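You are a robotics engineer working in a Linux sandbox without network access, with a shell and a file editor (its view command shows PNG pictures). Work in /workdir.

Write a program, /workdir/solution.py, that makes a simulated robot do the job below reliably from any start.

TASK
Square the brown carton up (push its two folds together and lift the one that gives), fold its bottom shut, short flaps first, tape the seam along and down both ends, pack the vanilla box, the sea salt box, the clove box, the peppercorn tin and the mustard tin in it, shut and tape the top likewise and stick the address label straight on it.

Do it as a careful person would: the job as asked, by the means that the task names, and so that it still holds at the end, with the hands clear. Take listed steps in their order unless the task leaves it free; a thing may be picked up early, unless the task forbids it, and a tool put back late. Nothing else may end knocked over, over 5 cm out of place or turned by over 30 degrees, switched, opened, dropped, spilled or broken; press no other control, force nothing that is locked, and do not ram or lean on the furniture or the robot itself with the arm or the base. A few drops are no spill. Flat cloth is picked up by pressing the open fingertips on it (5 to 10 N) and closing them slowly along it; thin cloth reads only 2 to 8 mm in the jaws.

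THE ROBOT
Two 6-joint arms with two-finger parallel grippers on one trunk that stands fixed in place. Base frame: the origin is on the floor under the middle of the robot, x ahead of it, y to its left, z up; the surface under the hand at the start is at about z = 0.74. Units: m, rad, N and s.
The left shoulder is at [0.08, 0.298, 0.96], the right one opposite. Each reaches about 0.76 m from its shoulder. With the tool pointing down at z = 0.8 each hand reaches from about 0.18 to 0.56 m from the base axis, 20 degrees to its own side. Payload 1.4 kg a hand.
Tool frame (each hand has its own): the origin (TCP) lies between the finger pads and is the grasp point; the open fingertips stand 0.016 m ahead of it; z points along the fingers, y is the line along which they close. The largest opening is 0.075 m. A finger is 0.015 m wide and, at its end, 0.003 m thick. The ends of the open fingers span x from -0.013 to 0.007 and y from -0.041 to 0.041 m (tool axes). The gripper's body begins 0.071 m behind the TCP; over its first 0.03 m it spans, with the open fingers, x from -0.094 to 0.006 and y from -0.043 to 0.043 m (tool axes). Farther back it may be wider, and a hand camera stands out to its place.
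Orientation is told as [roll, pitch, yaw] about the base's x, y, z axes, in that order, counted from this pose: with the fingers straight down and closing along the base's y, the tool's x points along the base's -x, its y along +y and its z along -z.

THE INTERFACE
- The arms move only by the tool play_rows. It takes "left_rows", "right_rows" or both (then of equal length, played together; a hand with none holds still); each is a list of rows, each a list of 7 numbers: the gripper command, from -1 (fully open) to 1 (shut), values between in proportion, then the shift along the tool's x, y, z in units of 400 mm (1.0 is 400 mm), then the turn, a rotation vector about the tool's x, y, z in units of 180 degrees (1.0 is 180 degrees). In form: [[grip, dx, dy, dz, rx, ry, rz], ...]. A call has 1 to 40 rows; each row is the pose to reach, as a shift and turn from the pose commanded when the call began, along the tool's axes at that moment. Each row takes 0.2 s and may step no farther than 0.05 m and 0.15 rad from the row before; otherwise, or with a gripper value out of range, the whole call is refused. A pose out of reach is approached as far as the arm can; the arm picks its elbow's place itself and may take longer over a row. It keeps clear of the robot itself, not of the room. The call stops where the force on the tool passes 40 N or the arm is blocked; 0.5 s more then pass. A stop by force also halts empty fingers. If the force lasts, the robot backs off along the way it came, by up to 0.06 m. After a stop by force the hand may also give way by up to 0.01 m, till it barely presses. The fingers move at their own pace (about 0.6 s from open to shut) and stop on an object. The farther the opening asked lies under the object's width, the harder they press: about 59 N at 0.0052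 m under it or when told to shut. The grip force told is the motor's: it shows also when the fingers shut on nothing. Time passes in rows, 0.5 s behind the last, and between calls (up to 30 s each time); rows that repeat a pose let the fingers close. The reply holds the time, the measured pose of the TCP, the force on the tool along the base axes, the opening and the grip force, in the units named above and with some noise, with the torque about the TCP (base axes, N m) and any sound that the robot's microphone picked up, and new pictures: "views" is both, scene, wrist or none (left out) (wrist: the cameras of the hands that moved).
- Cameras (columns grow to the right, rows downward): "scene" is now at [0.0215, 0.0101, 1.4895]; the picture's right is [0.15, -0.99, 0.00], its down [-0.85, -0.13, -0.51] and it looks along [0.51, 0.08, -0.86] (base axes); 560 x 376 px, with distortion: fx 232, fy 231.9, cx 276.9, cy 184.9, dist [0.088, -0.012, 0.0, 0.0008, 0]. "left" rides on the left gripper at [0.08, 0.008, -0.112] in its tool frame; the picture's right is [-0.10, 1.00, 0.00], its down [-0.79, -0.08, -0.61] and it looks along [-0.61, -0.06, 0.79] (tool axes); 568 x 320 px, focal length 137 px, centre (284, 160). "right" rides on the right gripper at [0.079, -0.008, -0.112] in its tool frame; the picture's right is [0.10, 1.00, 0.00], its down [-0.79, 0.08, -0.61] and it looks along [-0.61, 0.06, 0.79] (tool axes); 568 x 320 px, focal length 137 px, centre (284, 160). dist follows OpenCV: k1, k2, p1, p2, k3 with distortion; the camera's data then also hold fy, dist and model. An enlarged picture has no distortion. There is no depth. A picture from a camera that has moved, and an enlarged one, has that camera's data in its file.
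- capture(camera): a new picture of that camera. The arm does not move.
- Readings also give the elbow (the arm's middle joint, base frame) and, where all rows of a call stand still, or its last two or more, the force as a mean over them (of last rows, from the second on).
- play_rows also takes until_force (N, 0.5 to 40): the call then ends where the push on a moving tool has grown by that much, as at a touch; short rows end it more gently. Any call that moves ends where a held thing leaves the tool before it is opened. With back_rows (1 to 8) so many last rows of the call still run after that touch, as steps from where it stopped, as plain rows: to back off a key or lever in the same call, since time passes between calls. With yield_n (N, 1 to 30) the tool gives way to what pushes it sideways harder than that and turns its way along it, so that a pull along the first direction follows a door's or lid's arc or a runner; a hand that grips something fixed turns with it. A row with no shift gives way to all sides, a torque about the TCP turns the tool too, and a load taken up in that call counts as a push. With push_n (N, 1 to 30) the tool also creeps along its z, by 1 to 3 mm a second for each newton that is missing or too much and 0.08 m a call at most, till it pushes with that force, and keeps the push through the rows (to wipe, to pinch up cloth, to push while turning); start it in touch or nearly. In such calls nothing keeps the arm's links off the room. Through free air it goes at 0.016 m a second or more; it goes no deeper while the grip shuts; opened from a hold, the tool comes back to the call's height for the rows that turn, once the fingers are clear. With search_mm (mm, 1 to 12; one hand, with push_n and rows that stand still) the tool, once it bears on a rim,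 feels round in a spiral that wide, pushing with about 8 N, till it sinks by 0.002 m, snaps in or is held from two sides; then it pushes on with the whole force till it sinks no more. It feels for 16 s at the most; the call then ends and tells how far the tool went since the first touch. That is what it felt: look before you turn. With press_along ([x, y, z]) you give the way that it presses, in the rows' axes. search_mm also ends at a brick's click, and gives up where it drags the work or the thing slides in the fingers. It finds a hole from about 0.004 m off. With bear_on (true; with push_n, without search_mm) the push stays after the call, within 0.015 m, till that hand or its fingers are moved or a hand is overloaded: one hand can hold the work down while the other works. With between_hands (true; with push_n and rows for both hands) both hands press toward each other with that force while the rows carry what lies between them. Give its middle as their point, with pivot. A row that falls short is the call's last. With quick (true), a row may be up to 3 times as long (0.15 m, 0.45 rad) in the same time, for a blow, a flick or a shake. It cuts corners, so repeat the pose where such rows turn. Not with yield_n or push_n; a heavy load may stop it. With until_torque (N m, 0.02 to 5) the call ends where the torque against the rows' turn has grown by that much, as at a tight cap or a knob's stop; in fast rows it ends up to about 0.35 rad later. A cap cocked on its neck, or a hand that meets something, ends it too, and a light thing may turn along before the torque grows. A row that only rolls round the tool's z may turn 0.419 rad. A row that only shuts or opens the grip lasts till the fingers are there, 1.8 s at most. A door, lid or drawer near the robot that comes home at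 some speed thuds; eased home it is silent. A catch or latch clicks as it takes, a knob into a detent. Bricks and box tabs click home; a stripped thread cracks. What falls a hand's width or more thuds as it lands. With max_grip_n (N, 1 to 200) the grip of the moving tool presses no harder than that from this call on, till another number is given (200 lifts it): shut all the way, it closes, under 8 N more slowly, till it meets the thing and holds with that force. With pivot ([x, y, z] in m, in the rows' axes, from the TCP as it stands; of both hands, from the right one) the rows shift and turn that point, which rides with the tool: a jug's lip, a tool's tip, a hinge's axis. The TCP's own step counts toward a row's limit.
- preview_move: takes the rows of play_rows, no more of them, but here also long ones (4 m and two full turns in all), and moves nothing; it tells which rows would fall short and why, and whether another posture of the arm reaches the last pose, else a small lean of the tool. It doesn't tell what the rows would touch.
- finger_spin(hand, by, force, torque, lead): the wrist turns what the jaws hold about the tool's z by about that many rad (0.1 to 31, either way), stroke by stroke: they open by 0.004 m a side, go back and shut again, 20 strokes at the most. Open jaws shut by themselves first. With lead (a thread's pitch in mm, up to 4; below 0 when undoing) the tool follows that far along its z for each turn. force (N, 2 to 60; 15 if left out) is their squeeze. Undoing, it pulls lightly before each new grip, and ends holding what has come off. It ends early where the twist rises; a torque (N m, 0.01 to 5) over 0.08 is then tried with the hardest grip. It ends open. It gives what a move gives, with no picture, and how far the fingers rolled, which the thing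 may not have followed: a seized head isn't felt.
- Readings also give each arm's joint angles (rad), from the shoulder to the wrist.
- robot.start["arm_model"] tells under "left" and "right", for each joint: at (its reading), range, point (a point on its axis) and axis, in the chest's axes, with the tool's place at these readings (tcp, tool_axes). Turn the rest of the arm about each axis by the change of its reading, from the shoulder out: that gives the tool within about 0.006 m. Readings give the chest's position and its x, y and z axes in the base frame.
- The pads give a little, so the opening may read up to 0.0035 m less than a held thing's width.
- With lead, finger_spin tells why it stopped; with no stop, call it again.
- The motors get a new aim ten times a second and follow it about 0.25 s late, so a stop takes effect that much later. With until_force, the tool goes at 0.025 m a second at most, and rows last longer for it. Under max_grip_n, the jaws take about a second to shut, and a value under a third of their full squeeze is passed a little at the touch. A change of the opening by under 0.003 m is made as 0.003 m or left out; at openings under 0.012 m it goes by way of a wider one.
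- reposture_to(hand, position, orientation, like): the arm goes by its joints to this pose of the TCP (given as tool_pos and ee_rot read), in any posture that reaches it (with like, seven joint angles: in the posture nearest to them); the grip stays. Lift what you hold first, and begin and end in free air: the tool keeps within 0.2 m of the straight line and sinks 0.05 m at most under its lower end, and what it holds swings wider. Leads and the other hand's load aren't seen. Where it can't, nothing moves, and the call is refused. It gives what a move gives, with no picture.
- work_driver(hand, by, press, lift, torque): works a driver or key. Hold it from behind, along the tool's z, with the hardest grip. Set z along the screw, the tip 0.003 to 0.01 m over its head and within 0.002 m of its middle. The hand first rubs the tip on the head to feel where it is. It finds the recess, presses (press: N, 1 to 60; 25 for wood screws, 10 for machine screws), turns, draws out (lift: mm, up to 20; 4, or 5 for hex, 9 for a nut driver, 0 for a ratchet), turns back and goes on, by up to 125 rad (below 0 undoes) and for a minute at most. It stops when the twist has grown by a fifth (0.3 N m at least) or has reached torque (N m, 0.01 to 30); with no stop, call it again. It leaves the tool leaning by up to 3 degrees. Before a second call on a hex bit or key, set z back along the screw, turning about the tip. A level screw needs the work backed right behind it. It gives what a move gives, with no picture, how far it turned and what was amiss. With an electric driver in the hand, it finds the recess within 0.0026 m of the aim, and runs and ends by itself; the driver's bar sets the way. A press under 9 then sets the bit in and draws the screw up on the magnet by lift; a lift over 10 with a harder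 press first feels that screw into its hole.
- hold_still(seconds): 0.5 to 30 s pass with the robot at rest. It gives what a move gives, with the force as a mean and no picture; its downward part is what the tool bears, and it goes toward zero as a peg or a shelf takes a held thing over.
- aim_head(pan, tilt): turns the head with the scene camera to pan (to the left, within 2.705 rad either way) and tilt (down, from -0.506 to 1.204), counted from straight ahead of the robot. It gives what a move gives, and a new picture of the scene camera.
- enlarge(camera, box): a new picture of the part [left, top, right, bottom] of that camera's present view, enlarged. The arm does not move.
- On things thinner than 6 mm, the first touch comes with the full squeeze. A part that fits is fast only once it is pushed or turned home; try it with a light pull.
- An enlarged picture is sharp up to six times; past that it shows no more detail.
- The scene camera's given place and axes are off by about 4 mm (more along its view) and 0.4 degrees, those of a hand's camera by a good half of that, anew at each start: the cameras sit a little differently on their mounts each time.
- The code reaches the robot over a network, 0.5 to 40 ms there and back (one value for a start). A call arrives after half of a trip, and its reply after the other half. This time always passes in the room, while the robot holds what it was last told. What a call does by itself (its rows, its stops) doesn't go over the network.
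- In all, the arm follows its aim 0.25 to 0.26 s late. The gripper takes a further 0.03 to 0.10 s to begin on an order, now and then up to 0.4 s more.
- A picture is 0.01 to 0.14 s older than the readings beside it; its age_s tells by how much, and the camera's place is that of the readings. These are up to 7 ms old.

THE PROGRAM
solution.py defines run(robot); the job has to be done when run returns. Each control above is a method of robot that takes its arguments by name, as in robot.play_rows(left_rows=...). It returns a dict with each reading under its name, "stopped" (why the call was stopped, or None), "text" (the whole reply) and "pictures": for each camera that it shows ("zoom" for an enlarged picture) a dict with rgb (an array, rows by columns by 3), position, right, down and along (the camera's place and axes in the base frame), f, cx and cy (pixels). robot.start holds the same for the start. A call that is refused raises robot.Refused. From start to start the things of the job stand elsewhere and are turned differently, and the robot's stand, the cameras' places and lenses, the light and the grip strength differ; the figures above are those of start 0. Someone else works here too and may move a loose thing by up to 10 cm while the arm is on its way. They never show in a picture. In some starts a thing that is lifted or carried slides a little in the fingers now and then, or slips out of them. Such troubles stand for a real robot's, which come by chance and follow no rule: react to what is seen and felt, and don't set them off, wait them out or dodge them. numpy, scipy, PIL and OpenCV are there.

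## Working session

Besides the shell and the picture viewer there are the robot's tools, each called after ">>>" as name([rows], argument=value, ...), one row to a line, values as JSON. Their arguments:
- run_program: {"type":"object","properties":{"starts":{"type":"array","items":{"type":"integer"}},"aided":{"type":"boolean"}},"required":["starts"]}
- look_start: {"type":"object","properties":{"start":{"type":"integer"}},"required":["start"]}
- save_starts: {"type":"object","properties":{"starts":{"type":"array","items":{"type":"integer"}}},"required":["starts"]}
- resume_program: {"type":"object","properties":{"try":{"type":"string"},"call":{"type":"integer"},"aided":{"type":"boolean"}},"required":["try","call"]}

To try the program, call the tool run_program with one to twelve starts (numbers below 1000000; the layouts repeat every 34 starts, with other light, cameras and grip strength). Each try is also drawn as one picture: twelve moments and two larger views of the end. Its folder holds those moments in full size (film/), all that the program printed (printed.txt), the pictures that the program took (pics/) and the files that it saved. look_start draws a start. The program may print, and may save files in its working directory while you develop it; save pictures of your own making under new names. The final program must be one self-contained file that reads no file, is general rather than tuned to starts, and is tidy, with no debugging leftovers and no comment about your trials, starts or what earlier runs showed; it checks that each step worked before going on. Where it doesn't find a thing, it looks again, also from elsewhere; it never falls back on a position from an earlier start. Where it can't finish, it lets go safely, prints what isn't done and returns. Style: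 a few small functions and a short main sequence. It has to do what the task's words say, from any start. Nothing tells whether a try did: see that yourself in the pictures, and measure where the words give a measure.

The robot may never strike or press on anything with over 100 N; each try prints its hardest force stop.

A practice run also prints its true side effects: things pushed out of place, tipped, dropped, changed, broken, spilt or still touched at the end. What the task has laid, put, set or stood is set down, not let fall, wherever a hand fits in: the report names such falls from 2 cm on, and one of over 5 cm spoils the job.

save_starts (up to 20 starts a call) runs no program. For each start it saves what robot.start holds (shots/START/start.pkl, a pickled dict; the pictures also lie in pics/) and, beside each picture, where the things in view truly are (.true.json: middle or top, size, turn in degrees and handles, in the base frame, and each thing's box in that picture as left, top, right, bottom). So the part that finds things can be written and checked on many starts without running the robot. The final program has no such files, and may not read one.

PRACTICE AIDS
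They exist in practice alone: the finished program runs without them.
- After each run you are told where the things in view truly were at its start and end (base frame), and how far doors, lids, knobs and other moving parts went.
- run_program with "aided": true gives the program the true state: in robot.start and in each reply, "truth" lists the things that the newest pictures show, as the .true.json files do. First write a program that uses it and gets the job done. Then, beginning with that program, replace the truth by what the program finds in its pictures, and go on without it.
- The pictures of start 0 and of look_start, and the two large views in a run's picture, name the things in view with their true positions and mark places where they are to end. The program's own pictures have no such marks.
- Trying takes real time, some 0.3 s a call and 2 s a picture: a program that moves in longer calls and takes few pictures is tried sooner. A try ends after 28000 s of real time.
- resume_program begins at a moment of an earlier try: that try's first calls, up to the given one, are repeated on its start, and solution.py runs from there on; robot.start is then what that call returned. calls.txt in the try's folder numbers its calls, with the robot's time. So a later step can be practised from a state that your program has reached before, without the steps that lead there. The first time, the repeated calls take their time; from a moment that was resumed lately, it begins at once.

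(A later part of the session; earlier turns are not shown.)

```bash
cd /workdir && cat src/z_dev.py vis.py far.py all.sh mk.sh; grep -n "cast" -r dry.py q*.py src | head -30
```

```text
# ---------------------------------------------------------------- dev only
import pickle, os, sys, json, time, glob, traceback
np.set_printoptions(precision=3, suppress=True, linewidth=250)
V = vec
SIDES = ('front', 'left', 'back', 'right')
class Spy:
    def __init__(s, robot):
        s._r = robot; s.start = robot.start; s.Refused = robot.Refused; s.n = 0; s.truth = {}; s.fresh = set(); s.t = 0; s.eat(robot.start)
    def eat(s, r):
        if r.get('truth') is not None:
            s.truth.update({t['name']: t for t in r['truth']}); s.fresh = {t['name'] for t in r['truth']}
        if 'clock' in r: s.t = r['clock']; s.last = r
    def __getattr__(s, name):
        f = getattr(s._r, name)
        def g(**kw):
            r = f(**kw); s.n += 1; s.eat(r); text = r.get('text', '')
            open('replies.txt', 'a').write('#%d %s %s\n' % (s.n, name, text[:1800].replace('\n', ' | ')))
            if r.get('stopped'): log('STOP', r['stopped'][:150], loud=True)
            for l in text.split('\n'):
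                if 'out of reach' in l: log('REACH', l[:120], loud=True)
                if l.startswith('heard'): log(l[:100], loud=('rip' not in l and 'snap' not in l))
            return r
        return g
DEV = dict(b=None, depth=0, cpu=time.process_time())
def log(*a, loud=False):
    s = DEV['b'].robot; line = '#%d %.0fs ' % (s.n, s.t) + ' '.join(str(x) for x in a)
    open('log.txt', 'a').write(' ' * DEV['depth'] + line + '\n')
    if loud: _print(line)
_print = print
def print(*a): log(*a, loud=True)
def true_carton(spy):
    g = lambda n: spy.truth.get(n) if n in spy.fresh else None
    c = lambda n: g('brown carton ' + n)
    lw = next((f(c(n)['now']) for n, f in (('left wall', float), ('right wall', float), ('back wall', lambda a: 180 - a)) if c(n)), 90.)
    low, high = ([c('%s %s flap' % (s, e))['now'] if c('%s %s flap' % (s, e)) else np.nan for s in SIDES] for e in ('bottom', 'top'))
    P = carton_panels(np.zeros(3), np.eye(3), 180 - lw, np.nan_to_num(low), np.nan_to_num(high)); A, B = [], []
    for i, s in enumerate(SIDES):
        for k, t in enumerate((c(s + ' wall') if i else g('brown carton'), c(s + ' bottom flap'), c(s + ' top flap'))):
            if t: A.append(P[3*i + k][:3]); B.append(t['centre'])
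    if len(A) < 3: return None
    A, B = np.array(A), np.array(B); R = Rotation.align_vectors(B - B.mean(0), A - A.mean(0))[0].as_matrix()
    return B.mean(0) - R @ A.mean(0), R, lw, np.array(low), np.array(high)
def tr(b):
    c = true_carton(b.robot)
    if c is None: return ''
    f = lambda a: ','.join('?' if np.isnan(x) else '%.0f' % x for x in a); k = np.abs(c[1][2]).argmax()
    return 'TRUE%s y%.1f up%s%s tilt%.0f sh%.1f bot %s top %s' % (c[0], wrap(np.degrees(np.arctan2(-c[1][0, 0], c[1][1, 0])) - 30, 180) + 30, '+-'[int(c[1][2, k] < 0)], 'xyz'[k], np.degrees(np.arccos(min(1, abs(c[1][2, k])))), 180 - c[2], f(c[3]), f(c[4]))
def true_place(b, thing):
    T = b.robot.truth
    if thing is b.carton:
        c = true_carton(b.robot)
        return None if c is None else V(*c[0][:2], np.degrees(np.arctan2(-c[1][0, 0], c[1][1, 0])))
    t = T.get({'tape gun': 'red tape gun', 'leaflet': 'none'}.get(thing.name, thing.name))
    return t and V(*t['centre'][:2], t.get('yaw', 0) + 90 * (thing is b.label))
def err(b, thing):
    t = true_place(b, thing)
    if t is None or thing.place is None: return '%s %s' % (thing.name[:4], thing.place)
    d = thing.place - t
    return '%s(%.0f,%.0f,%.0f)' % (thing.name[:4], 1e3 * d[0], 1e3 * d[1], 0 if getattr(thing, 'round', 0) else wrap(d[2], 180))
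def pack_view(v):
    d = dict(vars(v)); d['rgb'] = cv2.imencode('.png', np.clip(d['rgb'] * 200 + .5, 0, 255).astype('u1'))[1]; d['free'] = cv2.imencode('.png', d['free'].astype('u1'))[1]; return d
def unpack_view(d):
    v = object.__new__(View); vars(v).update(d); v.rgb = cv2.imdecode(d['rgb'], -1).astype('f4') / 200; v.free = cv2.imdecode(d['free'], -1).astype('f4'); return v
def freeze(b):
    things = (b.leaflet, b.gun, b.label, *b.items)
    held = {h.side: ('grip', g.thing.name, g.side, g.axes, g.place) if isinstance(g, Grip) else ('taping',) if g is TAPING else ('gun', g) for h, g in b.held.items()}
    own = {k: v for k, v in vars(b).items() if k not in ('robot', 'left', 'right', 'hands', 'carton', 'items', 'gun', 'label', 'leaflet', 'eyes', 'scene', 'packed', 'held')}
    return pickle.dumps(dict(hands=[vars(h) for h in b.hands], carton={k: v for k, v in vars(b.carton).items() if not callable(v)}, places=[t.place for t in things],
        packed=[t.name for t in b.packed], own=own, held=held, truth=b.robot.truth, fresh=b.robot.fresh, n=b.robot.n))
def thaw(robot, folder, call, cls=None):
    s = pickle.loads([x for x in records(folder, 'states') if x[0] == call][-1][2]) if not isinstance(call, bytes) else pickle.loads(call)
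    fixed = next(records(folder, 'fixed')); b = object.__new__(cls or Bench); vars(b).update(s['own'])
    b.robot = robot; robot.n, robot.truth, robot.fresh = s['n'], s['truth'], s['fresh']
    b.left, b.right = b.hands = object.__new__(Hand), object.__new__(Hand)
    for h, d in zip(b.hands, s['hands']): vars(h).update(d)
    b.carton, b.items, b.gun, b.label, b.leaflet = Carton(), items(), tape_gun(), label_on_feeder(), leaflet(); vars(b.carton).update(s['carton'])
    for t, p in zip((b.leaflet, b.gun, b.label, *b.items), s['places']): t.place = p
    by = {t.name: t for t in b.items}; b.packed = [by[n] for n in s['packed']]; b.held = {}
    for side, g in s['held'].items():
        h = getattr(b, side)
        if g[0] == 'grip': x = b.held[h] = Grip(h, by[g[1]], g[2], 0); x.axes, x.place = g[3:]
        else: b.held[h] = TAPING if g[0] == 'taping' else g[1]
    b.eyes = {k: unpack_view(v) for k, v in fixed['eyes'].items()}; b.scene = unpack_view(fixed['scene']); return b
def keep(name, x): pickle.dump(x, open(name + '.pkl', 'ab'))
def records(folder, name):
    f = open(folder + '/' + name + '.pkl', 'rb')
    while f.peek(1): yield pickle.load(f)
def keep_fixed(b): keep('fixed', dict(eyes={k: pack_view(v) for k, v in b.eyes.items()}, scene=pack_view(b.scene)))
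def brief(x): return x.name if isinstance(x, Thing) else x.side if isinstance(x, Hand) else x.thing.name + '/' + x.hand.side if isinstance(x, Grip) else str(x) if isinstance(x, (int, float, bool)) or isinstance(x, np.ndarray) and x.size == 3 else '.'
def hands_text(b): return ' '.join('%s%s e%s w%.0f' % (h.side[0].upper(), h.pose()[0], ((h.pose()[0] - h.pose(h.goal)[0]) * 1e3).round().astype(int), h.width * 1e3) for h in b.hands)
def trace(name):
    f = globals()[name]
    def g(b, *a, **k):
        keep('states', (b.robot.n, name, freeze(b))); log(name, *[brief(x) for x in a]); DEV['depth'] += 1
        try: return f(b, *a, **k)
        except Failed as e: log('FAILED', name, e); raise
        finally: log('end', name, tr(b)); DEV['depth'] -= 1
    g.__name__ = name; globals()[name] = g
TRACED = '''survey calibrate make_room shift pick lay pack slide lay_out square_up open_tube lift_to_site roll_over spin steer fold_short_flaps spread_short_flaps spread_flaps fold_together fold_in_turn cover_short_flaps tape_carton
fold_long_flaps take_gun lay_gun carry_gun hold_flaps start_strip finish_strip tape_seam take_label fetch_label stick_label shut_flaps let_go prepare square_carton shut_bottom pack_goods shut_top put_gun_back label_carton'''.split()
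for _n in TRACED:
    if _n in globals(): trace(_n)
STEPS[:] = [(n, globals()[f.__name__]) for n, f in STEPS]
def spy_on(cls, name, after):
    f = getattr(cls, name)
    def g(b, *a, **k):
        r = f(b, *a, **k); after(b, r, *a, **k); return r
    setattr(cls, name, g)
def _measured(r, view, c0, *a):
    b = DEV['b']; c, met = r[:2]; log('carton', c.place, 'sh%.1f' % c.shear, 'high', c.high.round(), 'met%.2f' % met, err(b, b.carton) if 0 else '', tr(b))
    keep('cartons', (b.robot.n, pack_view(view), {k: v for k, v in vars(c0).items() if not callable(v)}, a, true_carton(b.robot)))
def _view(kind): return lambda b, r, *a, **k: keep('views', (b.robot.n, kind, pack_view(r), freeze(b)))
def _fit(t, r, view, image, guess): DEV['fit'] = r
def _played(b, r, frames, *a, **k):
    open('moves.txt', 'a').write('#%d %.0fs %d rows %s %s %s\n' % (b.robot.n, b.robot.t, len(frames), hands_text(b), ' '.join('F%s' % np.round(b.robot.last[h.side + '_wrist_force']).astype(int) for h in b.hands), tr(b)))
if 'DRY' not in globals():
    _mc = Bench.measure_carton
    def _mc2(*a):
        r = _mc(*a); _measured(r, *a); return r
    Bench.measure_carton = staticmethod(_mc2)
    spy_on(Bench, 'zoom', _view('zoom')); spy_on(Bench, 'glance', _view('glance')); spy_on(Thing, 'fit', _fit); spy_on(Bench, 'play', _played)
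    spy_on(Bench, 'sight', lambda b, r, h, t: log('sight', r, err(b, t), 'met%.2f' % DEV['fit'][1]))
    spy_on(Bench, 'seek', lambda b, r, things, side: log('seek', *[err(b, t) for t in things]))
    _calibrate = calibrate
    def calibrate(b, *a):
        keep_fixed(b); _calibrate(b, *a); log('calibrated', *[err(b, t) for t in b.things(b.leaflet)], *[(h.offset / DEG).round(1) for h in b.hands], loud=LOUD > 1)
    _find_label = find_label
    def find_label(view, end, axes, spread):
        r = _find_label(view, end, axes, spread); t = DEV['b'].robot.truth.get('address label')
        log('find_label', r and ((r[0] - end) @ axes * 1e3, rotvec(axes.T @ r[1]) / DEG, r[0] + r[1][:, 0] * .047), t and (t['centre'], t.get('yaw'), t.get('tilt'))); return r
    _see_hold = see_hold
    def see_hold(b, *s):
        r = _see_hold(b, *s); p, A = b.held[b.right]; log('see_hold', r, (p - TAPING[0]) * 1e3, rotvec(A @ TAPING[1].T) / DEG); return r
    _in_fingers = in_fingers
    def in_fingers(b, grip):
        g = _in_fingers(b, grip); t = b.robot.truth.get(grip.thing.name)
        mid = lambda g: (lambda p, R: p + R[:, 2] * g.thing.size[2] / 2)(*g.frame(*g.hand.pose()))
        log('in_fingers', g is not grip, 'moved', (mid(g) - mid(grip)) * 1e3, 'true', t and (t['centre'] - mid(grip)) * 1e3); return g
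def inspect(b):
    h, c = b.right, b.carton; h.tip = np.zeros(3)
    g = grid((-.15, -.12, -.09), (-.2, -.17), (.04, .07, .1), (45, 60, 75, 90), (35, 45))
    P = np.array([c.at(*x[:2], 0) * V(1, 1, 0) + (TABLE + c.frame()[0][2] - TABLE + x[2]) * Z for x in g]); R = attitude(g[:, 3], g[:, 4])
    s = rate(h, P[:, None], R[:, None], h.opening, b.boxes()) + g[:, 3] / 20 - 20 * g[:, 1] - 5 * g[:, 2]; k = s.argmax()
    try:
        b.travel(h, way(P[k], R[k])); v = b.glance(h); px = v.project(np.array([c.at(x, -.105, z) for x in (-.08, .08) for z in (-.055, .06)]))
        m = (np.nanmin(px, 0) + np.nanmax(px, 0)) / 2; half = V(568, 320) / 2 * np.clip(((np.nanmax(px, 0) - np.nanmin(px, 0)) / V(568, 320)).max(), 1 / 6, 1); m = np.clip(m, half, V(568, 320) - half)
        r = b.robot.enlarge(camera='right', box=np.concatenate([m - half, m + half]).round().astype(int).tolist())
        cv2.imwrite('far_%d.png' % b.robot.n, np.asarray(r['pictures']['zoom']['rgb'])[..., ::-1]); b.park()
    except Failed as e: log('inspect', e, loud=True)
INSPECT = False
_tape_carton = tape_carton
def tape_carton(b):
    _tape_carton(b)
    if INSPECT: inspect(b)
STEPS[:] = [(n, globals()[f.__name__]) for n, f in STEPS]
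LOUD, RESUME, UNTIL, JAM = 1, None, None, False
_fsf = fold_short_flaps
def fold_short_flaps(b, depth, s):
    if JAM and depth < 140 and not DEV.get('forced') and int(abs(b.site[0] + b.slant[1] + b.gun_rest[0]) * 1000 + b.robot.n) % JAM == 0: DEV['forced'] = 1; depth = 25; log('FORCED JAM', loud=True)
    return _fsf(b, depth, s)
_run = run
def run(robot):
    spy = Spy(robot)
    try:
        if RESUME:
            folder, call, then = RESUME(robot); b = DEV['b'] = thaw(spy, glob.glob('/workdir/runs/' + folder + '*')[0], call); keep_fixed(b); then(b); return
        init = Bench.__init__
        def hook(b, r): DEV['b'] = b; b.robot = r; init(b, r)
        Bench.__init__ = hook
        if UNTIL: STEPS[:] = UNTIL(STEPS)
        _run(spy)
    except Exception:
        _print(traceback.format_exc()[-900:])
    finally:
        keep('states', (spy.n, 'end', freeze(DEV['b']))); log('END cpu %.0f' % (time.process_time() - DEV['cpu']), tr(DEV['b']), loud=True)
import pickle,glob,os,sys,time
os.environ['OMP_NUM_THREADS']='1'
DRY=True
for f in sorted(glob.glob('/workdir/src/[a-l]_*.py'))+['/workdir/src/z_dev.py']: exec(compile(open(f).read(),f,'exec'))
print=_print
from PIL import Image
class Null:
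    n=0;t=0;truth={};fresh=set()
def folder(run,start): return '/workdir/runs/%03d_start%d'%(run,start)
def data():
    for d in sorted(glob.glob('/workdir/runs/050*')):
        st,log=pickle.load(open(d+'/data.pkl','rb')); yield int(d[-2:]),st,log,{t['name']:t for l in log[:-1] for t in l[1]['truth']}
def pic(l): return list(l[1]['pictures'].values())[0]
def draw(view,solids,k=1,im=None,col=(0,255,255)):
    if im is None: im=cv2.resize((np.clip(view.rgb,0,1)**.8*255).astype('u1'),None,fx=k,fy=k,interpolation=cv2.INTER_CUBIC)
    for a,b in (view.project(edges(solids))*k if len(solids) else []):
        if np.isfinite([a,b]).all(): cv2.line(im,tuple((a*16-8).astype(int).tolist()),tuple((b*16-8).astype(int).tolist()),col,1,cv2.LINE_8,4)
    return im
def sheet(ims,cols,name='/workdir/pics/a.png'):
    h,w=max(i.shape[0] for i in ims),max(i.shape[1] for i in ims); ims=[np.pad(i,((0,h-i.shape[0]),(0,w-i.shape[1]),(0,0))) for i in ims]; ims+=[0*ims[0]]*(-len(ims)%cols)
    Image.fromarray(np.vstack([np.hstack(ims[i:i+cols]) for i in range(0,len(ims),cols)])).save(name)
def rep(f,n):
    l=[l for l in open(f+'/replies.txt') if l.startswith('#%d '%n)][0]; d={}
    for p in l.split(' | '):
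        k,_,v=p.partition(': ')
        try: d[k]=eval(v)
        except Exception: pass
    return d
def log(*a,**k): pass
def keep(*a): pass
def load(run,start,n):
    b=DEV['b']=thaw(Null(),folder(run,start),n); return b
import sys,glob,cv2,numpy as np
ims=[]
for f in sorted(glob.glob('runs/%s_start*/far_*.png'%sys.argv[1])):
    im=cv2.resize(cv2.imread(f),(330,186),interpolation=cv2.INTER_AREA); cv2.putText(im,f[14:-4],(3,14),0,.5,(0,255,255)); ims.append(im)
ims+=[0*ims[0]]*(-len(ims)%5)
cv2.imwrite('pics/a.png',np.vstack([np.hstack(ims[i:i+5]) for i in range(0,len(ims),5)]))
#!/bin/bash
# ./all.sh steps [layouts]
S=$1; shift; L=${@:-$(python -c "import pickle;print(*sorted(pickle.load(open('/workdir/layouts.pkl','rb'))))")}
echo $L | tr ' ' '\n' | ONCE=1 xargs -P2 -I{} sh -c "python dry.py $S {} 2>&1 | tail -3 | tr '\n' ' ' | sed 's/^ */{}: /' > /tmp/dry_{}.txt; echo >> /tmp/dry_{}.txt"
for i in $L; do cat /tmp/dry_$i.txt; done
#!/bin/bash
# ./mk.sh            final file
# ./mk.sh dev 'code' with dev wrapper and extra code
cd /workdir/src; cat [a-l]_*.py > ../solution.py
if [ "$1" = dev ]; then cat z_dev.py >> ../solution.py; echo "$2" >> ../solution.py; fi
python -c "import ast;ast.parse(open('/workdir/solution.py').read())"
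q5.py:2:def cast(view):
q5.py:10:    V_=[(n,k,pv,st) for n,k,pv,st in records(f,'views') if k=='glance']; C=[cast(unpack_view(x[2])) for x in V_[:14]]
q5.py:11:    first=[i for i,x in enumerate(V_) if x[0]<42][-12:]; C=[cast(unpack_view(V_[i][2])) for i in first]; L,R=np.median(C[:6],0),np.median(C[6:],0)
q5.py:17:    print(f[5:],b.cast.round(2),'L',L.round(2),np.std(C[:6],0).max().round(2),'R',R.round(2),out)
q6.py:4:    V_=[(n,k,pv,st) for n,k,pv,st in records(f,'views') if k=='glance' and n<42][-12:]; C=[cast(unpack_view(x[2])) for x in V_]
q6.py:5:    c=thaw(Null(),f,V_[0][3]).cast; b=thaw(Null(),f,0); out=[]
q6.py:7:        v=b.unhidden(b.eyes[h.side].carried((np.zeros(3),np.eye(3)),h.told(h.q))); out+=[(cast(v)/c/np.median(ref,0)).round(2)]
src/h_carton.py:56:    a, b, c = (middle(place, -1)[..., None, :] for place in np.broadcast_arrays(start, via, goal))
src/h_carton.py:180:    score = rate(hand, np.broadcast_to(places, axes.shape[:-1]), axes, 0.05, bench.boxes(bench.carton)) - (((g - (55, 32, 32, 0)) / (50, 40, 16, 10)) ** 2).sum(1)
src/f_survey.py:13:    bench.cast = colour_cast(View(picture))
src/f_survey.py:14:    bench.scene = bench.unhidden(View(picture, bench.cast))
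src/g_items.py:16:        axes = np.broadcast_to(axes, places.shape + (3,))
src/k_label.py:26:    axes, places = attitude(g[:, 0], g[:, 1], -90), np.broadcast_to(bench.label.at(*LABEL_END) + PEEL @ F.T, (len(g), 4, 3))
src/k_label.py:59:    score = rate(bench.right, np.broadcast_to(places, axes.shape[:-1]), axes, 0.02, fixtures(bench)) - (65 - leans) / 20
src/k_label.py:68:    score = rate(bench.left, np.broadcast_to(places, axes.shape[:-1]), axes, SHUT, fixtures(bench)) - (((g - (-180, 56)) / 20) ** 2).sum(1)
src/c_sight.py:225:def colour_cast(view):
src/a_motion.py:93:    p, R, places, axes = np.broadcast_to(base, q.shape[:-1] + (3,)), np.eye(3), [], []
src/e_bench.py:16:        self.scene, self.cast, self.packed, self.held = None, 1.0, [], {}
src/e_bench.py:76:        return View(reply['pictures']['zoom'], self.cast)
src/e_bench.py:91:            view = View(self.robot.capture(camera=hand.side)['pictures'][hand.side], self.cast)
```

```bash
cd /workdir && cat src/a_motion.py src/b_space.py
```

```text
import contextlib
import copy
import itertools
import re

import cv2
import numpy as np
from scipy import ndimage
from scipy.spatial.transform import Rotation

X, Y, Z = np.eye(3)
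DEG = np.pi / 180
DOWN = np.diag([-1.0, 1.0, -1.0])
OPEN, SHUT = 0.075, 0.0
TABLE = 0.74


class Failed(Exception):
    """A step that could not be done."""


class Lost(Failed):
    """A thing that is nowhere to be seen."""


class Stopped(Failed):
    """A move that the robot broke off."""


# ---------------------------------------------------------------- geometry

def vec(*values):
    return np.array(values, float)


def unit(v):
    return v / np.linalg.norm(v, axis=-1, keepdims=True)


def turn(axis, angle):
    """Rotation matrices about a unit axis, by angles in radians."""
    k = np.cross(np.eye(3), axis)
    angle = np.asarray(angle, float)[..., None, None]
    return np.eye(3) + np.sin(angle) * k + (1 - np.cos(angle)) * (k @ k)


def rx(degrees):
    return turn(X, np.multiply(degrees, DEG))


def ry(degrees):
    return turn(Y, np.multiply(degrees, DEG))


def rz(degrees):
    return turn(Z, np.multiply(degrees, DEG))


def rotvec(R):
    return Rotation.from_matrix(R).as_rotvec()


def apply(R, v):
    return (R @ np.asarray(v, float)[..., None])[..., 0]


def grid(*axes):
    """All combinations of some values, one to a row."""
    return np.stack(np.meshgrid(*axes, indexing='ij'), -1).reshape(-1, len(axes)).astype(float)


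def attitude(yaw, lean, roll=0):
    """Tool axes with the fingers leaning from straight down toward yaw, and rolled about themselves."""
    return rz(yaw) @ ry(np.negative(lean)) @ DOWN @ rz(roll)


def wrap(degrees, period=360):
    return (degrees + period / 2) % period - period / 2


# ---------------------------------------------------------------- arms

LINKS = np.array([[0.02, 0, 0], [0, 0, 0.264], [-0.06, 0, 0.245], [0, 0, 0.074], [0, 0, 0], [0.044, 0, 0.1663]])
AXES = (Z, Y, Y, Y, X, Z)
LOW = vec(-2.0, -1.53, 0.4, -1.535, -1.535, -2.059)
HIGH = vec(2.0, 2.05, 3.05, 1.535, 1.535, 2.059)
STIFFNESS = vec(80, 80, 80, 10, 10, 10)
STICTION = vec(0.008, 0.012, 0.006, 0.006, 0.005, 0.005)


def forward(base, q):
    """Tool place and axes, and the joints' places and axes, for joint angles q (..., 6)."""
    p, R, places, axes = np.broadcast_to(base, q.shape[:-1] + (3,)), np.eye(3), [], []
    for i, (axis, link) in enumerate(zip(AXES, LINKS)):
        R = R @ turn(axis, q[..., i])
        places.append(p)
        axes.append(R @ axis)
        p = p + R @ link
    return p, R, np.stack(places, -2), np.stack(axes, -2)


def inverse(base, p, R, offset=0.0):
    """Joint angles for tool poses, and how far (rad) they stay inside their limits."""
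    wrist = p - R @ LINKS[5] - base
    q1 = np.arctan2(wrist[..., 1], wrist[..., 0])
    M = turn(Z, -q1) @ R
    pitch = np.arctan2(M[..., 0, 2], M[..., 2, 2])
    r = np.hypot(wrist[..., 0], wrist[..., 1]) - LINKS[0, 0] - LINKS[3, 2] * np.sin(pitch)
    z = wrist[..., 2] - LINKS[3, 2] * np.cos(pitch)
    upper, fore = np.linalg.norm(LINKS[1:3], axis=1)
    cosine = (r * r + z * z - upper ** 2 - fore ** 2) / (2 * upper * fore)
    elbow = np.arccos(np.clip(cosine, -1, 1))
    q2 = np.arctan2(r, z) - np.arctan2(fore * np.sin(elbow), upper + fore * np.cos(elbow))
    q3 = elbow - np.arctan2(LINKS[2, 0], LINKS[2, 2])
    q4 = wrap(pitch - q2 - q3, 2 * np.pi)
    q5 = np.arcsin(np.clip(-M[..., 1, 2], -1, 1))
    q = np.stack([q1, q2, q3, q4, q5, np.arctan2(M[..., 1, 0], M[..., 1, 1])], -1)
    return q, np.minimum(np.minimum(q - offset - LOW, HIGH - q + offset).min(-1), 3 * (1 - cosine) - 0.04)


class Hand:
    """One arm: where it is, where it is meant to be, and the command that makes up for its softness."""

    def __init__(self, side, reading):
        self.side, self.sign = side, 1 if side == 'left' else -1
        self.base = self.seat = vec(0.06, 0.3 * self.sign, 0.96)
        self.offset = np.zeros(6)
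        self.tip, self.push, self.opening = np.zeros(3), np.zeros(3), OPEN
        self.mass, self.centre, self.load = 0.0, np.zeros(3), np.zeros((0, 4))
        self.bias, self.heading = np.zeros(6), np.zeros(6)
        self.read(reading)
        self.goal = self.command = self.q

    def read(self, reading):
        R = Rotation.from_euler('xyz', reading[self.side + '_ee_rot']).as_matrix() @ DOWN
        self.q = inverse(self.seat, np.array(reading[self.side + '_tool_pos']), R)[0] + self.offset
        self.width = reading[self.side + '_width']

    def correct(self, shift, offset):
        """Take into account how far the arm's base and joints truly lie from their readings."""
        self.q, self.goal, self.command = (q + offset - self.offset for q in (self.q, self.goal, self.command))
        self.base, self.offset = self.seat + shift, offset

    def told(self, q):
        """The tool's pose as the robot reads it."""
        return forward(self.seat, q - self.offset)[:2]

    def pose(self, q=None):
        """Place of the working point (tip), and the tool's axes."""
        p, R = forward(self.base, self.q if q is None else q)[:2]
        return p + R @ self.tip, R

    def solve(self, p, R):
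        return inverse(self.base, p - R @ self.tip, R, self.offset)

    def give(self, q, point, force):
        """How far a force at a point of the tool bends the joints."""
        p, R, places, axes = forward(self.base, q)
        return apply(np.cross(axes, (p + R @ point)[..., None, :] - places), force) / STIFFNESS

    def aim(self, q, push, heading):
        """The command under which the arm rests at q and pushes with that force."""
        lead = self.give(q, self.centre, 9.81 * self.mass * Z) + self.give(q, self.tip, push)
        return np.clip(q + lead + self.bias + 0.7 * STICTION * heading, LOW + self.offset + 0.005, HIGH + self.offset - 0.005)

    def reckon(self):
        """In free air: tell from where the arm rests what its command must be."""
        self.goal, self.command = self.q, self.aim(self.q, self.push, self.heading)

    def lag(self):
        """How far the tip is from where it is meant to be."""
        return np.linalg.norm(self.pose(self.goal)[0] - self.pose()[0])


def way(p=None, R=None, **more):
    """A waypoint: tip place p and axes R, or joint angles q; opening, push (N) and rows are optional."""
    return dict(p=p, R=R, **more)


class Body:
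    """Moves the two hands through waypoints."""

    def __init__(self, robot):
        self.robot, self.heard = robot, ''
        self.left, self.right = self.hands = Hand('left', robot.start), Hand('right', robot.start)

    def note(self, reply):
        for hand in self.hands:
            hand.read(reply)
        self.heard += reply['text'] + '\n'
        return reply

    def sounds(self):
        return ' '.join(line for line in self.heard.splitlines() if line.startswith('heard'))

    def wait(self, seconds):
        for passed in range(0, seconds, 30):
            self.note(self.robot.hold_still(seconds=min(30, seconds - passed)))

    def steps(self, hand, start, point, count):
        """Joint angles, pushes and openings on the way from one state to a waypoint."""
        q0, push0, opening = start
        t = np.arange(1, count + 1)[:, None] / count
        if 'q' in point:
            q = q0 + t * (point['q'] - q0)
        else:
            (p0, R0), (p1, R1) = hand.pose(q0), self.end(hand, q0, point)
            q, margin = hand.solve(p0 + t * (p1 - p0), Rotation.from_rotvec(t * rotvec(R1 @ R0.T)).as_matrix() @ R0)
            if margin.min() < -0.02:
                raise Failed('the %s hand cannot reach %s' % (hand.side, p1.round(3)))
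        pushes = push0 + t * (np.asarray(point.get('push', push0)) - push0)
        return [(a, b, point.get('opening', opening)) for a, b in zip(q, pushes)]

    @staticmethod
    def end(hand, q0, point):
        p, R = hand.pose(point.get('q', q0))
        return (p if point['p'] is None else np.asarray(point['p'], float)), (R if point['R'] is None else point['R'])

    def rows_needed(self, hand, start, point, speed):
        (p0, R0), (p1, R1) = hand.pose(start[0]), self.end(hand, start[0], point)
        swing = np.abs(point['q'] - start[0]).max() if 'q' in point else 0
        angle = max(swing, np.linalg.norm(rotvec(R1 @ R0.T)))
        change = np.linalg.norm(point.get('push', start[1]) - start[1])
        rows = max(np.linalg.norm(p1 - p0) / (0.2 * speed), angle / min(0.12, 0.05 + speed), change / 3)
        return max(int(np.ceil(rows - 1e-6)), point.get('rows', 1))

    def move(self, routes, speed=0.2, **options):
        """Take each hand through its waypoints, in step with the other."""
        routes = {h: r if isinstance(r, list) else [r] for h, r in routes.items()}
        states = {h: [(h.goal, h.push, h.opening)] for h in routes}
        for i in range(max(map(len, routes.values()))):
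            points = {h: r[i] if i < len(r) else way() for h, r in routes.items()}
            count = max(self.rows_needed(h, states[h][-1], points[h], speed) for h in routes)
            for h in routes:
                states[h] += self.steps(h, states[h][-1], points[h], count)
        frames = [{h: (h.command, h.heading, *states[h][0]) for h in routes}]
        for i in range(1, len(next(iter(states.values())))):
            frame = {}
            for h in routes:
                q, push, opening = states[h][i]
                heading = np.clip(frames[-1][h][1] + (q - states[h][i - 1][0]) / 0.006, -1, 1)
                frame[h] = (h.aim(q, push, heading), heading, q, push, opening)
            frames += self.fill(frames[-1], frame)
        self.play(frames[1:], **options)

    @staticmethod
    def fill(before, after):
        """The frames that lead to the next one within the step limits of a row."""
        count = 1
        for h in after:
            (p0, R0), (p1, R1) = h.told(before[h][0]), h.told(after[h][0])
            count = max(count, int(max(np.linalg.norm(p1 - p0) / 0.046, np.linalg.norm(rotvec(R1 @ R0.T)) / 0.135)) + 1)
        return [{h: (before[h][0] + (after[h][0] - before[h][0]) * k / count, *after[h][1:]) for h in after}
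                for k in range(1, count + 1)]

    def send(self, frames, **options):
        """Play as many frames as fit in one call; gives the reply and how many were played."""
        rows = {}
        for h in frames[0]:
            (p0, R0), (p, R) = h.told(h.command), h.told(np.array([f[h][0] for f in frames]))
            grip = [1 - 2 * min(f[h][4], OPEN) / OPEN for f in frames]
            rows[h.side + '_rows'] = np.column_stack([grip, (p - p0) @ R0 / 0.4, rotvec(R0.T @ R) / np.pi])
        far = np.any([(np.abs(r[:, 1:4]).max(1) > 0.98) | (np.linalg.norm(r[:, 4:], axis=1) > 0.9) for r in rows.values()], 0)
        count = int(np.argmax(far)) if far.any() else len(far)
        reply = self.note(self.robot.play_rows(**{name: r[:count].tolist() for name, r in rows.items()}, **options))
        row = re.search(r'(?:stopped in|the arm can:) row (\d+)', reply['text'])
        return reply, min(int(row[1]), count) if row else count

    def play(self, frames, stalls=3, **options):
        """Play frames. A stop ends them, unless an arm only stalled near its course: then both take up their loads again and go on."""
        while frames:
            reply, count = self.send(frames[:40], **options)
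            for h, state in frames[count - 1].items():
                h.command, h.heading, h.goal, h.push, h.opening = state
            frames, stopped = frames[count:], reply['stopped'] or ''
            short = [h for h in self.hands if h.side + ' hand out of reach' in reply['text']]
            if stopped:
                stalled = stalls and 'blocked;' in stopped and all(h.lag() < 0.03 + 0.05 * h.mass for h in self.hands)
                again = {h: (h.aim(h.q, h.push, h.heading), h.heading, h.q, h.push, h.opening) for h in self.hands}
                for h in self.hands:
                    h.command, h.goal, h.push = h.q, h.q, np.zeros(3)
                if not stalled:
                    raise Stopped(stopped)
                stalls -= 1
                self.play(self.fill({h: (h.q,) for h in self.hands}, again), stalls)
                frames = frames and self.fill({h: (h.command,) for h in self.hands}, frames[0]) + frames[1:]
            elif short:
                for h in short:
                    if not h.push.any():
                        h.reckon()
                raise Stopped('a hand is out of reach')

    def settle(self, *hands):
        """In free air: learn how far the joints rest off their aim, and go to the aim once more."""
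        routes = {}
        for h in hands:
            h.bias = h.bias + h.command - h.aim(h.q, h.push, h.heading)
            routes[h], h.goal = way(q=h.goal, rows=2), h.q
        self.move(routes)

    def track(self, routes, most=6.0, free=np.eye(3), give_up=1.0):
        """Like move, but after each waypoint push harder, by `most` N at the most, toward where a hand lags."""
        extra = {h: np.zeros(3) for h in routes}
        for points in zip(*routes.values()):
            self.move({h: dict(point, push=point['push'] + extra[h]) for h, point in zip(routes, points)}, 0.08)
            for h in routes:
                if h.lag() > give_up:
                    raise Failed('the %s hand is held up' % h.side)
                extra[h] = extra[h] + 160 * free @ (h.pose(h.goal)[0] - h.pose()[0])
                extra[h] *= min(1, most / (np.linalg.norm(extra[h]) + 1e-9))


# ---------------------------------------------------------------- shapes and clearance

LENGTH, WIDTH, HEIGHT, FLAP, BOARD = 0.21, 0.15, 0.101, 0.075, 0.0035


def block(centre, R, size):
    """A box as one row of numbers: centre, half sizes and axes."""
    return np.concatenate([centre, np.divide(size, 2), np.ravel(R)])


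TRUNK = [block(vec(0, 0, 0.7), np.eye(3), (0.355, 0.915, 0.405)), block(vec(-0.005, 0, 1.25), np.eye(3), (0.1, 0.1, 0.7)),
         *(block(vec(0.07, y, 0.94), np.eye(3), (0.13, 0.14, 0.13)) for y in (-0.3, 0.3))]
MOTOR = np.array([[-0.035, 0, 0, 0.032]] + [[*rx(angle) @ vec(-0.059, 0.021, 0), 0.012] for angle in range(0, 360, 45)])


def hand_spheres(opening, sign):
    """Spheres (x, y, z, radius) that outline a hand, in its tool frame."""
    spheres = []
    for z in np.arange(0.014, -0.07, -0.012):
        back = np.interp(z, [-0.071, -0.05, -0.02, 0.016], [-0.094, -0.065, -0.035, -0.013])
        thick = np.interp(z, [-0.06, -0.004, 0.016], [0.024, 0.006, 0.003])
        for x in np.linspace(back + 0.002, 0.005, int((0.007 - back) / 0.022) + 2):
            for y in {0.002, max(0.002, thick - 0.002)} if x > 0 or x < back + 0.003 else {thick / 2}:
                spheres += [(x, side * (opening / 2 + y), z, 0.002) for side in (1, -1)]
    spheres += [(x, y, -0.082, 0.012) for x in np.linspace(-0.083, -0.005, 5) for y in np.linspace(-0.032, 0.032, 4)]
    spheres += [(-0.044, 0, z, 0.031) for z in (-0.105, -0.125, -0.145)] + [(-0.044, 0, -0.17, 0.038)]
    spheres += [(x, 0.006 * sign, -0.115, 0.009) for x in np.arange(-0.005, 0.07, 0.015)]
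    return np.array(spheres + [(0.08, 0.008 * sign, -0.112, 0.018)])


def arm_spheres(hand, q, opening):
    """Centres (..., n, 3) and radii of the spheres that outline the forearm, the wrist with its motor, the hand and its load."""
    p, R, joints, axes = forward(hand.base, q)
    own = np.vstack([hand_spheres(opening, hand.sign), hand.load])
    elbow, wrist, knuckle = joints[..., 2:3, :], joints[..., 3:4, :], joints[..., 4:5, :]
    motor = knuckle + MOTOR[:, :3] @ np.stack([axes[..., 4, :], axes[..., 3, :], np.cross(axes[..., 4, :], axes[..., 3, :])], -2)
    links = [elbow + np.linspace(0, 1, 7)[:, None] * (wrist - elbow), (wrist + knuckle) / 2, motor]
    centres = np.concatenate(links + [p[..., None, :] + own[:, :3] @ np.swapaxes(R, -1, -2)], -2)
    return centres, np.concatenate([np.full(8, 0.042), MOTOR[:, 3], own[:, 3]])


def distance(points, box):
    """Signed distance of points from a box."""
    d = np.abs((points - box[:3]) @ box[6:].reshape(3, 3)) - box[3:6]
    return np.linalg.norm(np.maximum(d, 0), axis=-1) + np.minimum(d.max(-1), 0)


def gaps(hand, q, opening, boxes, spare=0.0):
    """The gap between the arm and each box; what lies within spare of the tip is left out."""
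    centres, radii = arm_spheres(hand, q, opening)
    if spare:
        tip = hand.pose(q)[0][..., None, :]
        reach = np.linalg.norm(centres - tip, axis=-1).reshape(-1, len(radii))[0]
        centres, radii = centres[..., reach > spare, :], radii[reach > spare]
    return np.stack([(distance(centres, box) - radii).min(-1) for box in boxes], -1)


def clearance(hand, q, opening, boxes, spare=0.0):
    """The least gap to the boxes; the trunk's boxes have their margin built in, so its gap counts for more."""
    room = gaps(hand, q, opening, [*TRUNK, *boxes], spare)
    return np.minimum(3 * room[..., :len(TRUNK)].min(-1) + 0.006, room[..., len(TRUNK):].min(-1))


def rate(hand, places, axes, opening, boxes, spare=0.0):
    """How good some paths (path, step) of the tip are, by their room and reach. Under zero they are too tight."""
    q, margin = hand.solve(places, axes)
    margin = margin.min(-1)
    score, fit = np.full(len(q), -99.0), margin > 0.01
    if fit.any():
        room = clearance(hand, q[fit], opening, boxes, spare).min(-1)
        score[fit] = 100 * np.minimum(room, 0.02) + 200 * np.minimum(room - 0.004, 0) + 6 * np.minimum(margin[fit], 0.25)
    return score


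def suited(hand, points, opening, boxes, swings, leans, middle=None):
    """Waypoints with the tool swung and leaned by as little as leaves it room and reach and, if it can, keeps it to its own side of a middle y."""
    g = grid(swings, leans)
    axes = rz(g[:, :1]) @ np.array([point['R'] for point in points]) @ ry(-g[:, 1:])
    rated = lambda boxes: rate(hand, np.array([point['p'] for point in points]), axes, opening, boxes, 0.03)
    score = rated(boxes)
    if middle is not None:
        score = np.minimum(score - 2, 0) + rated(boxes + [block(vec(0.45, middle - 0.15 * hand.sign, 1.04), np.eye(3), (1, 0.33, 0.6))])
    return [dict(point, R=R) for point, R in zip(points, axes[(score - ((g / 20) ** 2).sum(1)).argmax()])]


def carton_panels(centre, R, shear=90, low=(0, 0, 0, 0), high=(0, 0, 0, 0)):
    """Walls and flaps of the carton. Its axes run along the length, across and up; the walls
    come in the order -y, +x, +y, -x, and the flaps' angles count inward from straight."""
    side = WIDTH * vec(np.cos(shear * DEG), np.sin(shear * DEG), 0)
    corners = np.array([0 * X, LENGTH * X, LENGTH * X + side, side]) - (LENGTH * X + WIDTH * Y) / 2
    panels = []
    for i in range(4):
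        a, b = corners[i], corners[(i + 1) % 4]
        run, span = unit(b - a), np.linalg.norm(b - a)
        inward = np.cross(Z, run)
        middle = (a + b) / 2 - inward * BOARD / 2
        panels.append(block(centre + R @ middle, R @ np.column_stack([run, inward, Z]), (span, BOARD, HEIGHT)))
        for up, angle in ((-1, low[i]), (1, high[i])):
            out = up * Z * np.cos(angle * DEG) + inward * np.sin(angle * DEG)
            at = middle + up * Z * (HEIGHT / 2 - BOARD * (i % 2)) + out * FLAP / 2
            panels.append(block(centre + R @ at, R @ np.column_stack([run, np.cross(out, run), out]), (span - 0.006, BOARD, FLAP)))
    return panels


def route(hand, target, boxes, opening):
    """Joint angles to pass through on a short, free way to the target."""
    def squeeze(path):
        q = np.vstack([np.linspace(a, b, int(np.abs(b - a).max() / 0.05) + 2) for a, b in zip(path, path[1:])])
        rough = (wanted - gaps(hand, q[2::4], opening, boxes)).max(initial=-1)
        return rough if rough > best[0] else (wanted - gaps(hand, q, opening, boxes)).max()

    def backed(q):
        p, R = hand.pose(q)
        shifts = np.array([up * Z - back * R[:, 2] for up in (0, 0.04, 0.08, 0.14) for back in (0, 0.04, 0.09)])
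        vias, margin = hand.solve(p + shifts, R)
        return vias[margin > -0.02]

    start = hand.goal
    least = gaps(hand, np.array([start, target]), opening, boxes).min(0)
    wanted = np.minimum(0.025, least - 0.25 * np.abs(least) - 0.002)
    chance, best = np.random.default_rng(0), (0.008, None)
    ends = [(a, b) for a in [start, *backed(start)] for b in [target, *backed(target)]]
    for spread in (0, 0.15, 0.3, 0.5):
        vias = np.mean(ends, 1) + spread * (chance.normal(size=(len(ends), 6)) - vec(0, 1, 0, 0, 0, 0))
        paths = [np.array([start, a, np.clip(via, LOW + 0.05, HIGH - 0.05), b, target]) for (a, b), via in zip(ends, vias)]
        for path in sorted(paths, key=lambda path: np.linalg.norm(np.diff(path, axis=0), axis=1).sum()):
            if best[0] > 0:
                best = min(best, (squeeze(path), path), key=lambda tried: tried[0])
    if best[1] is None:
        raise Failed('the %s hand finds no free way' % hand.side)
    return [b for a, b in zip(best[1], best[1][1:]) if np.abs(b - a).max() > 1e-4] or [target]


def arm_boxes(hand):
    """A few boxes round an arm, for the other arm to keep away from."""
    p, R, joints, axes = forward(hand.base, hand.goal)
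    boxes = [block(p + R @ vec(-0.044, 0, -0.125), R, (0.13, 0.12, 0.19)), block(p + R @ vec(-0.015, 0, -0.015), R, (0.05, hand.opening + 0.03, 0.06)),
             block(p + R @ vec(0.04, 0, -0.112), R, (0.11, 0.04, 0.04)), block(joints[4] - 0.04 * axes[4], R, (0.07, 0.06, 0.06))]
    boxes += [block(s[:3] @ R.T + p, R, 2 * s[3] * np.ones(3)) for s in hand.load]
    return boxes + [block(joints[2] + t * (joints[3] - joints[2]), np.eye(3), (0.1, 0.1, 0.1)) for t in np.linspace(0, 1, 4)]
```

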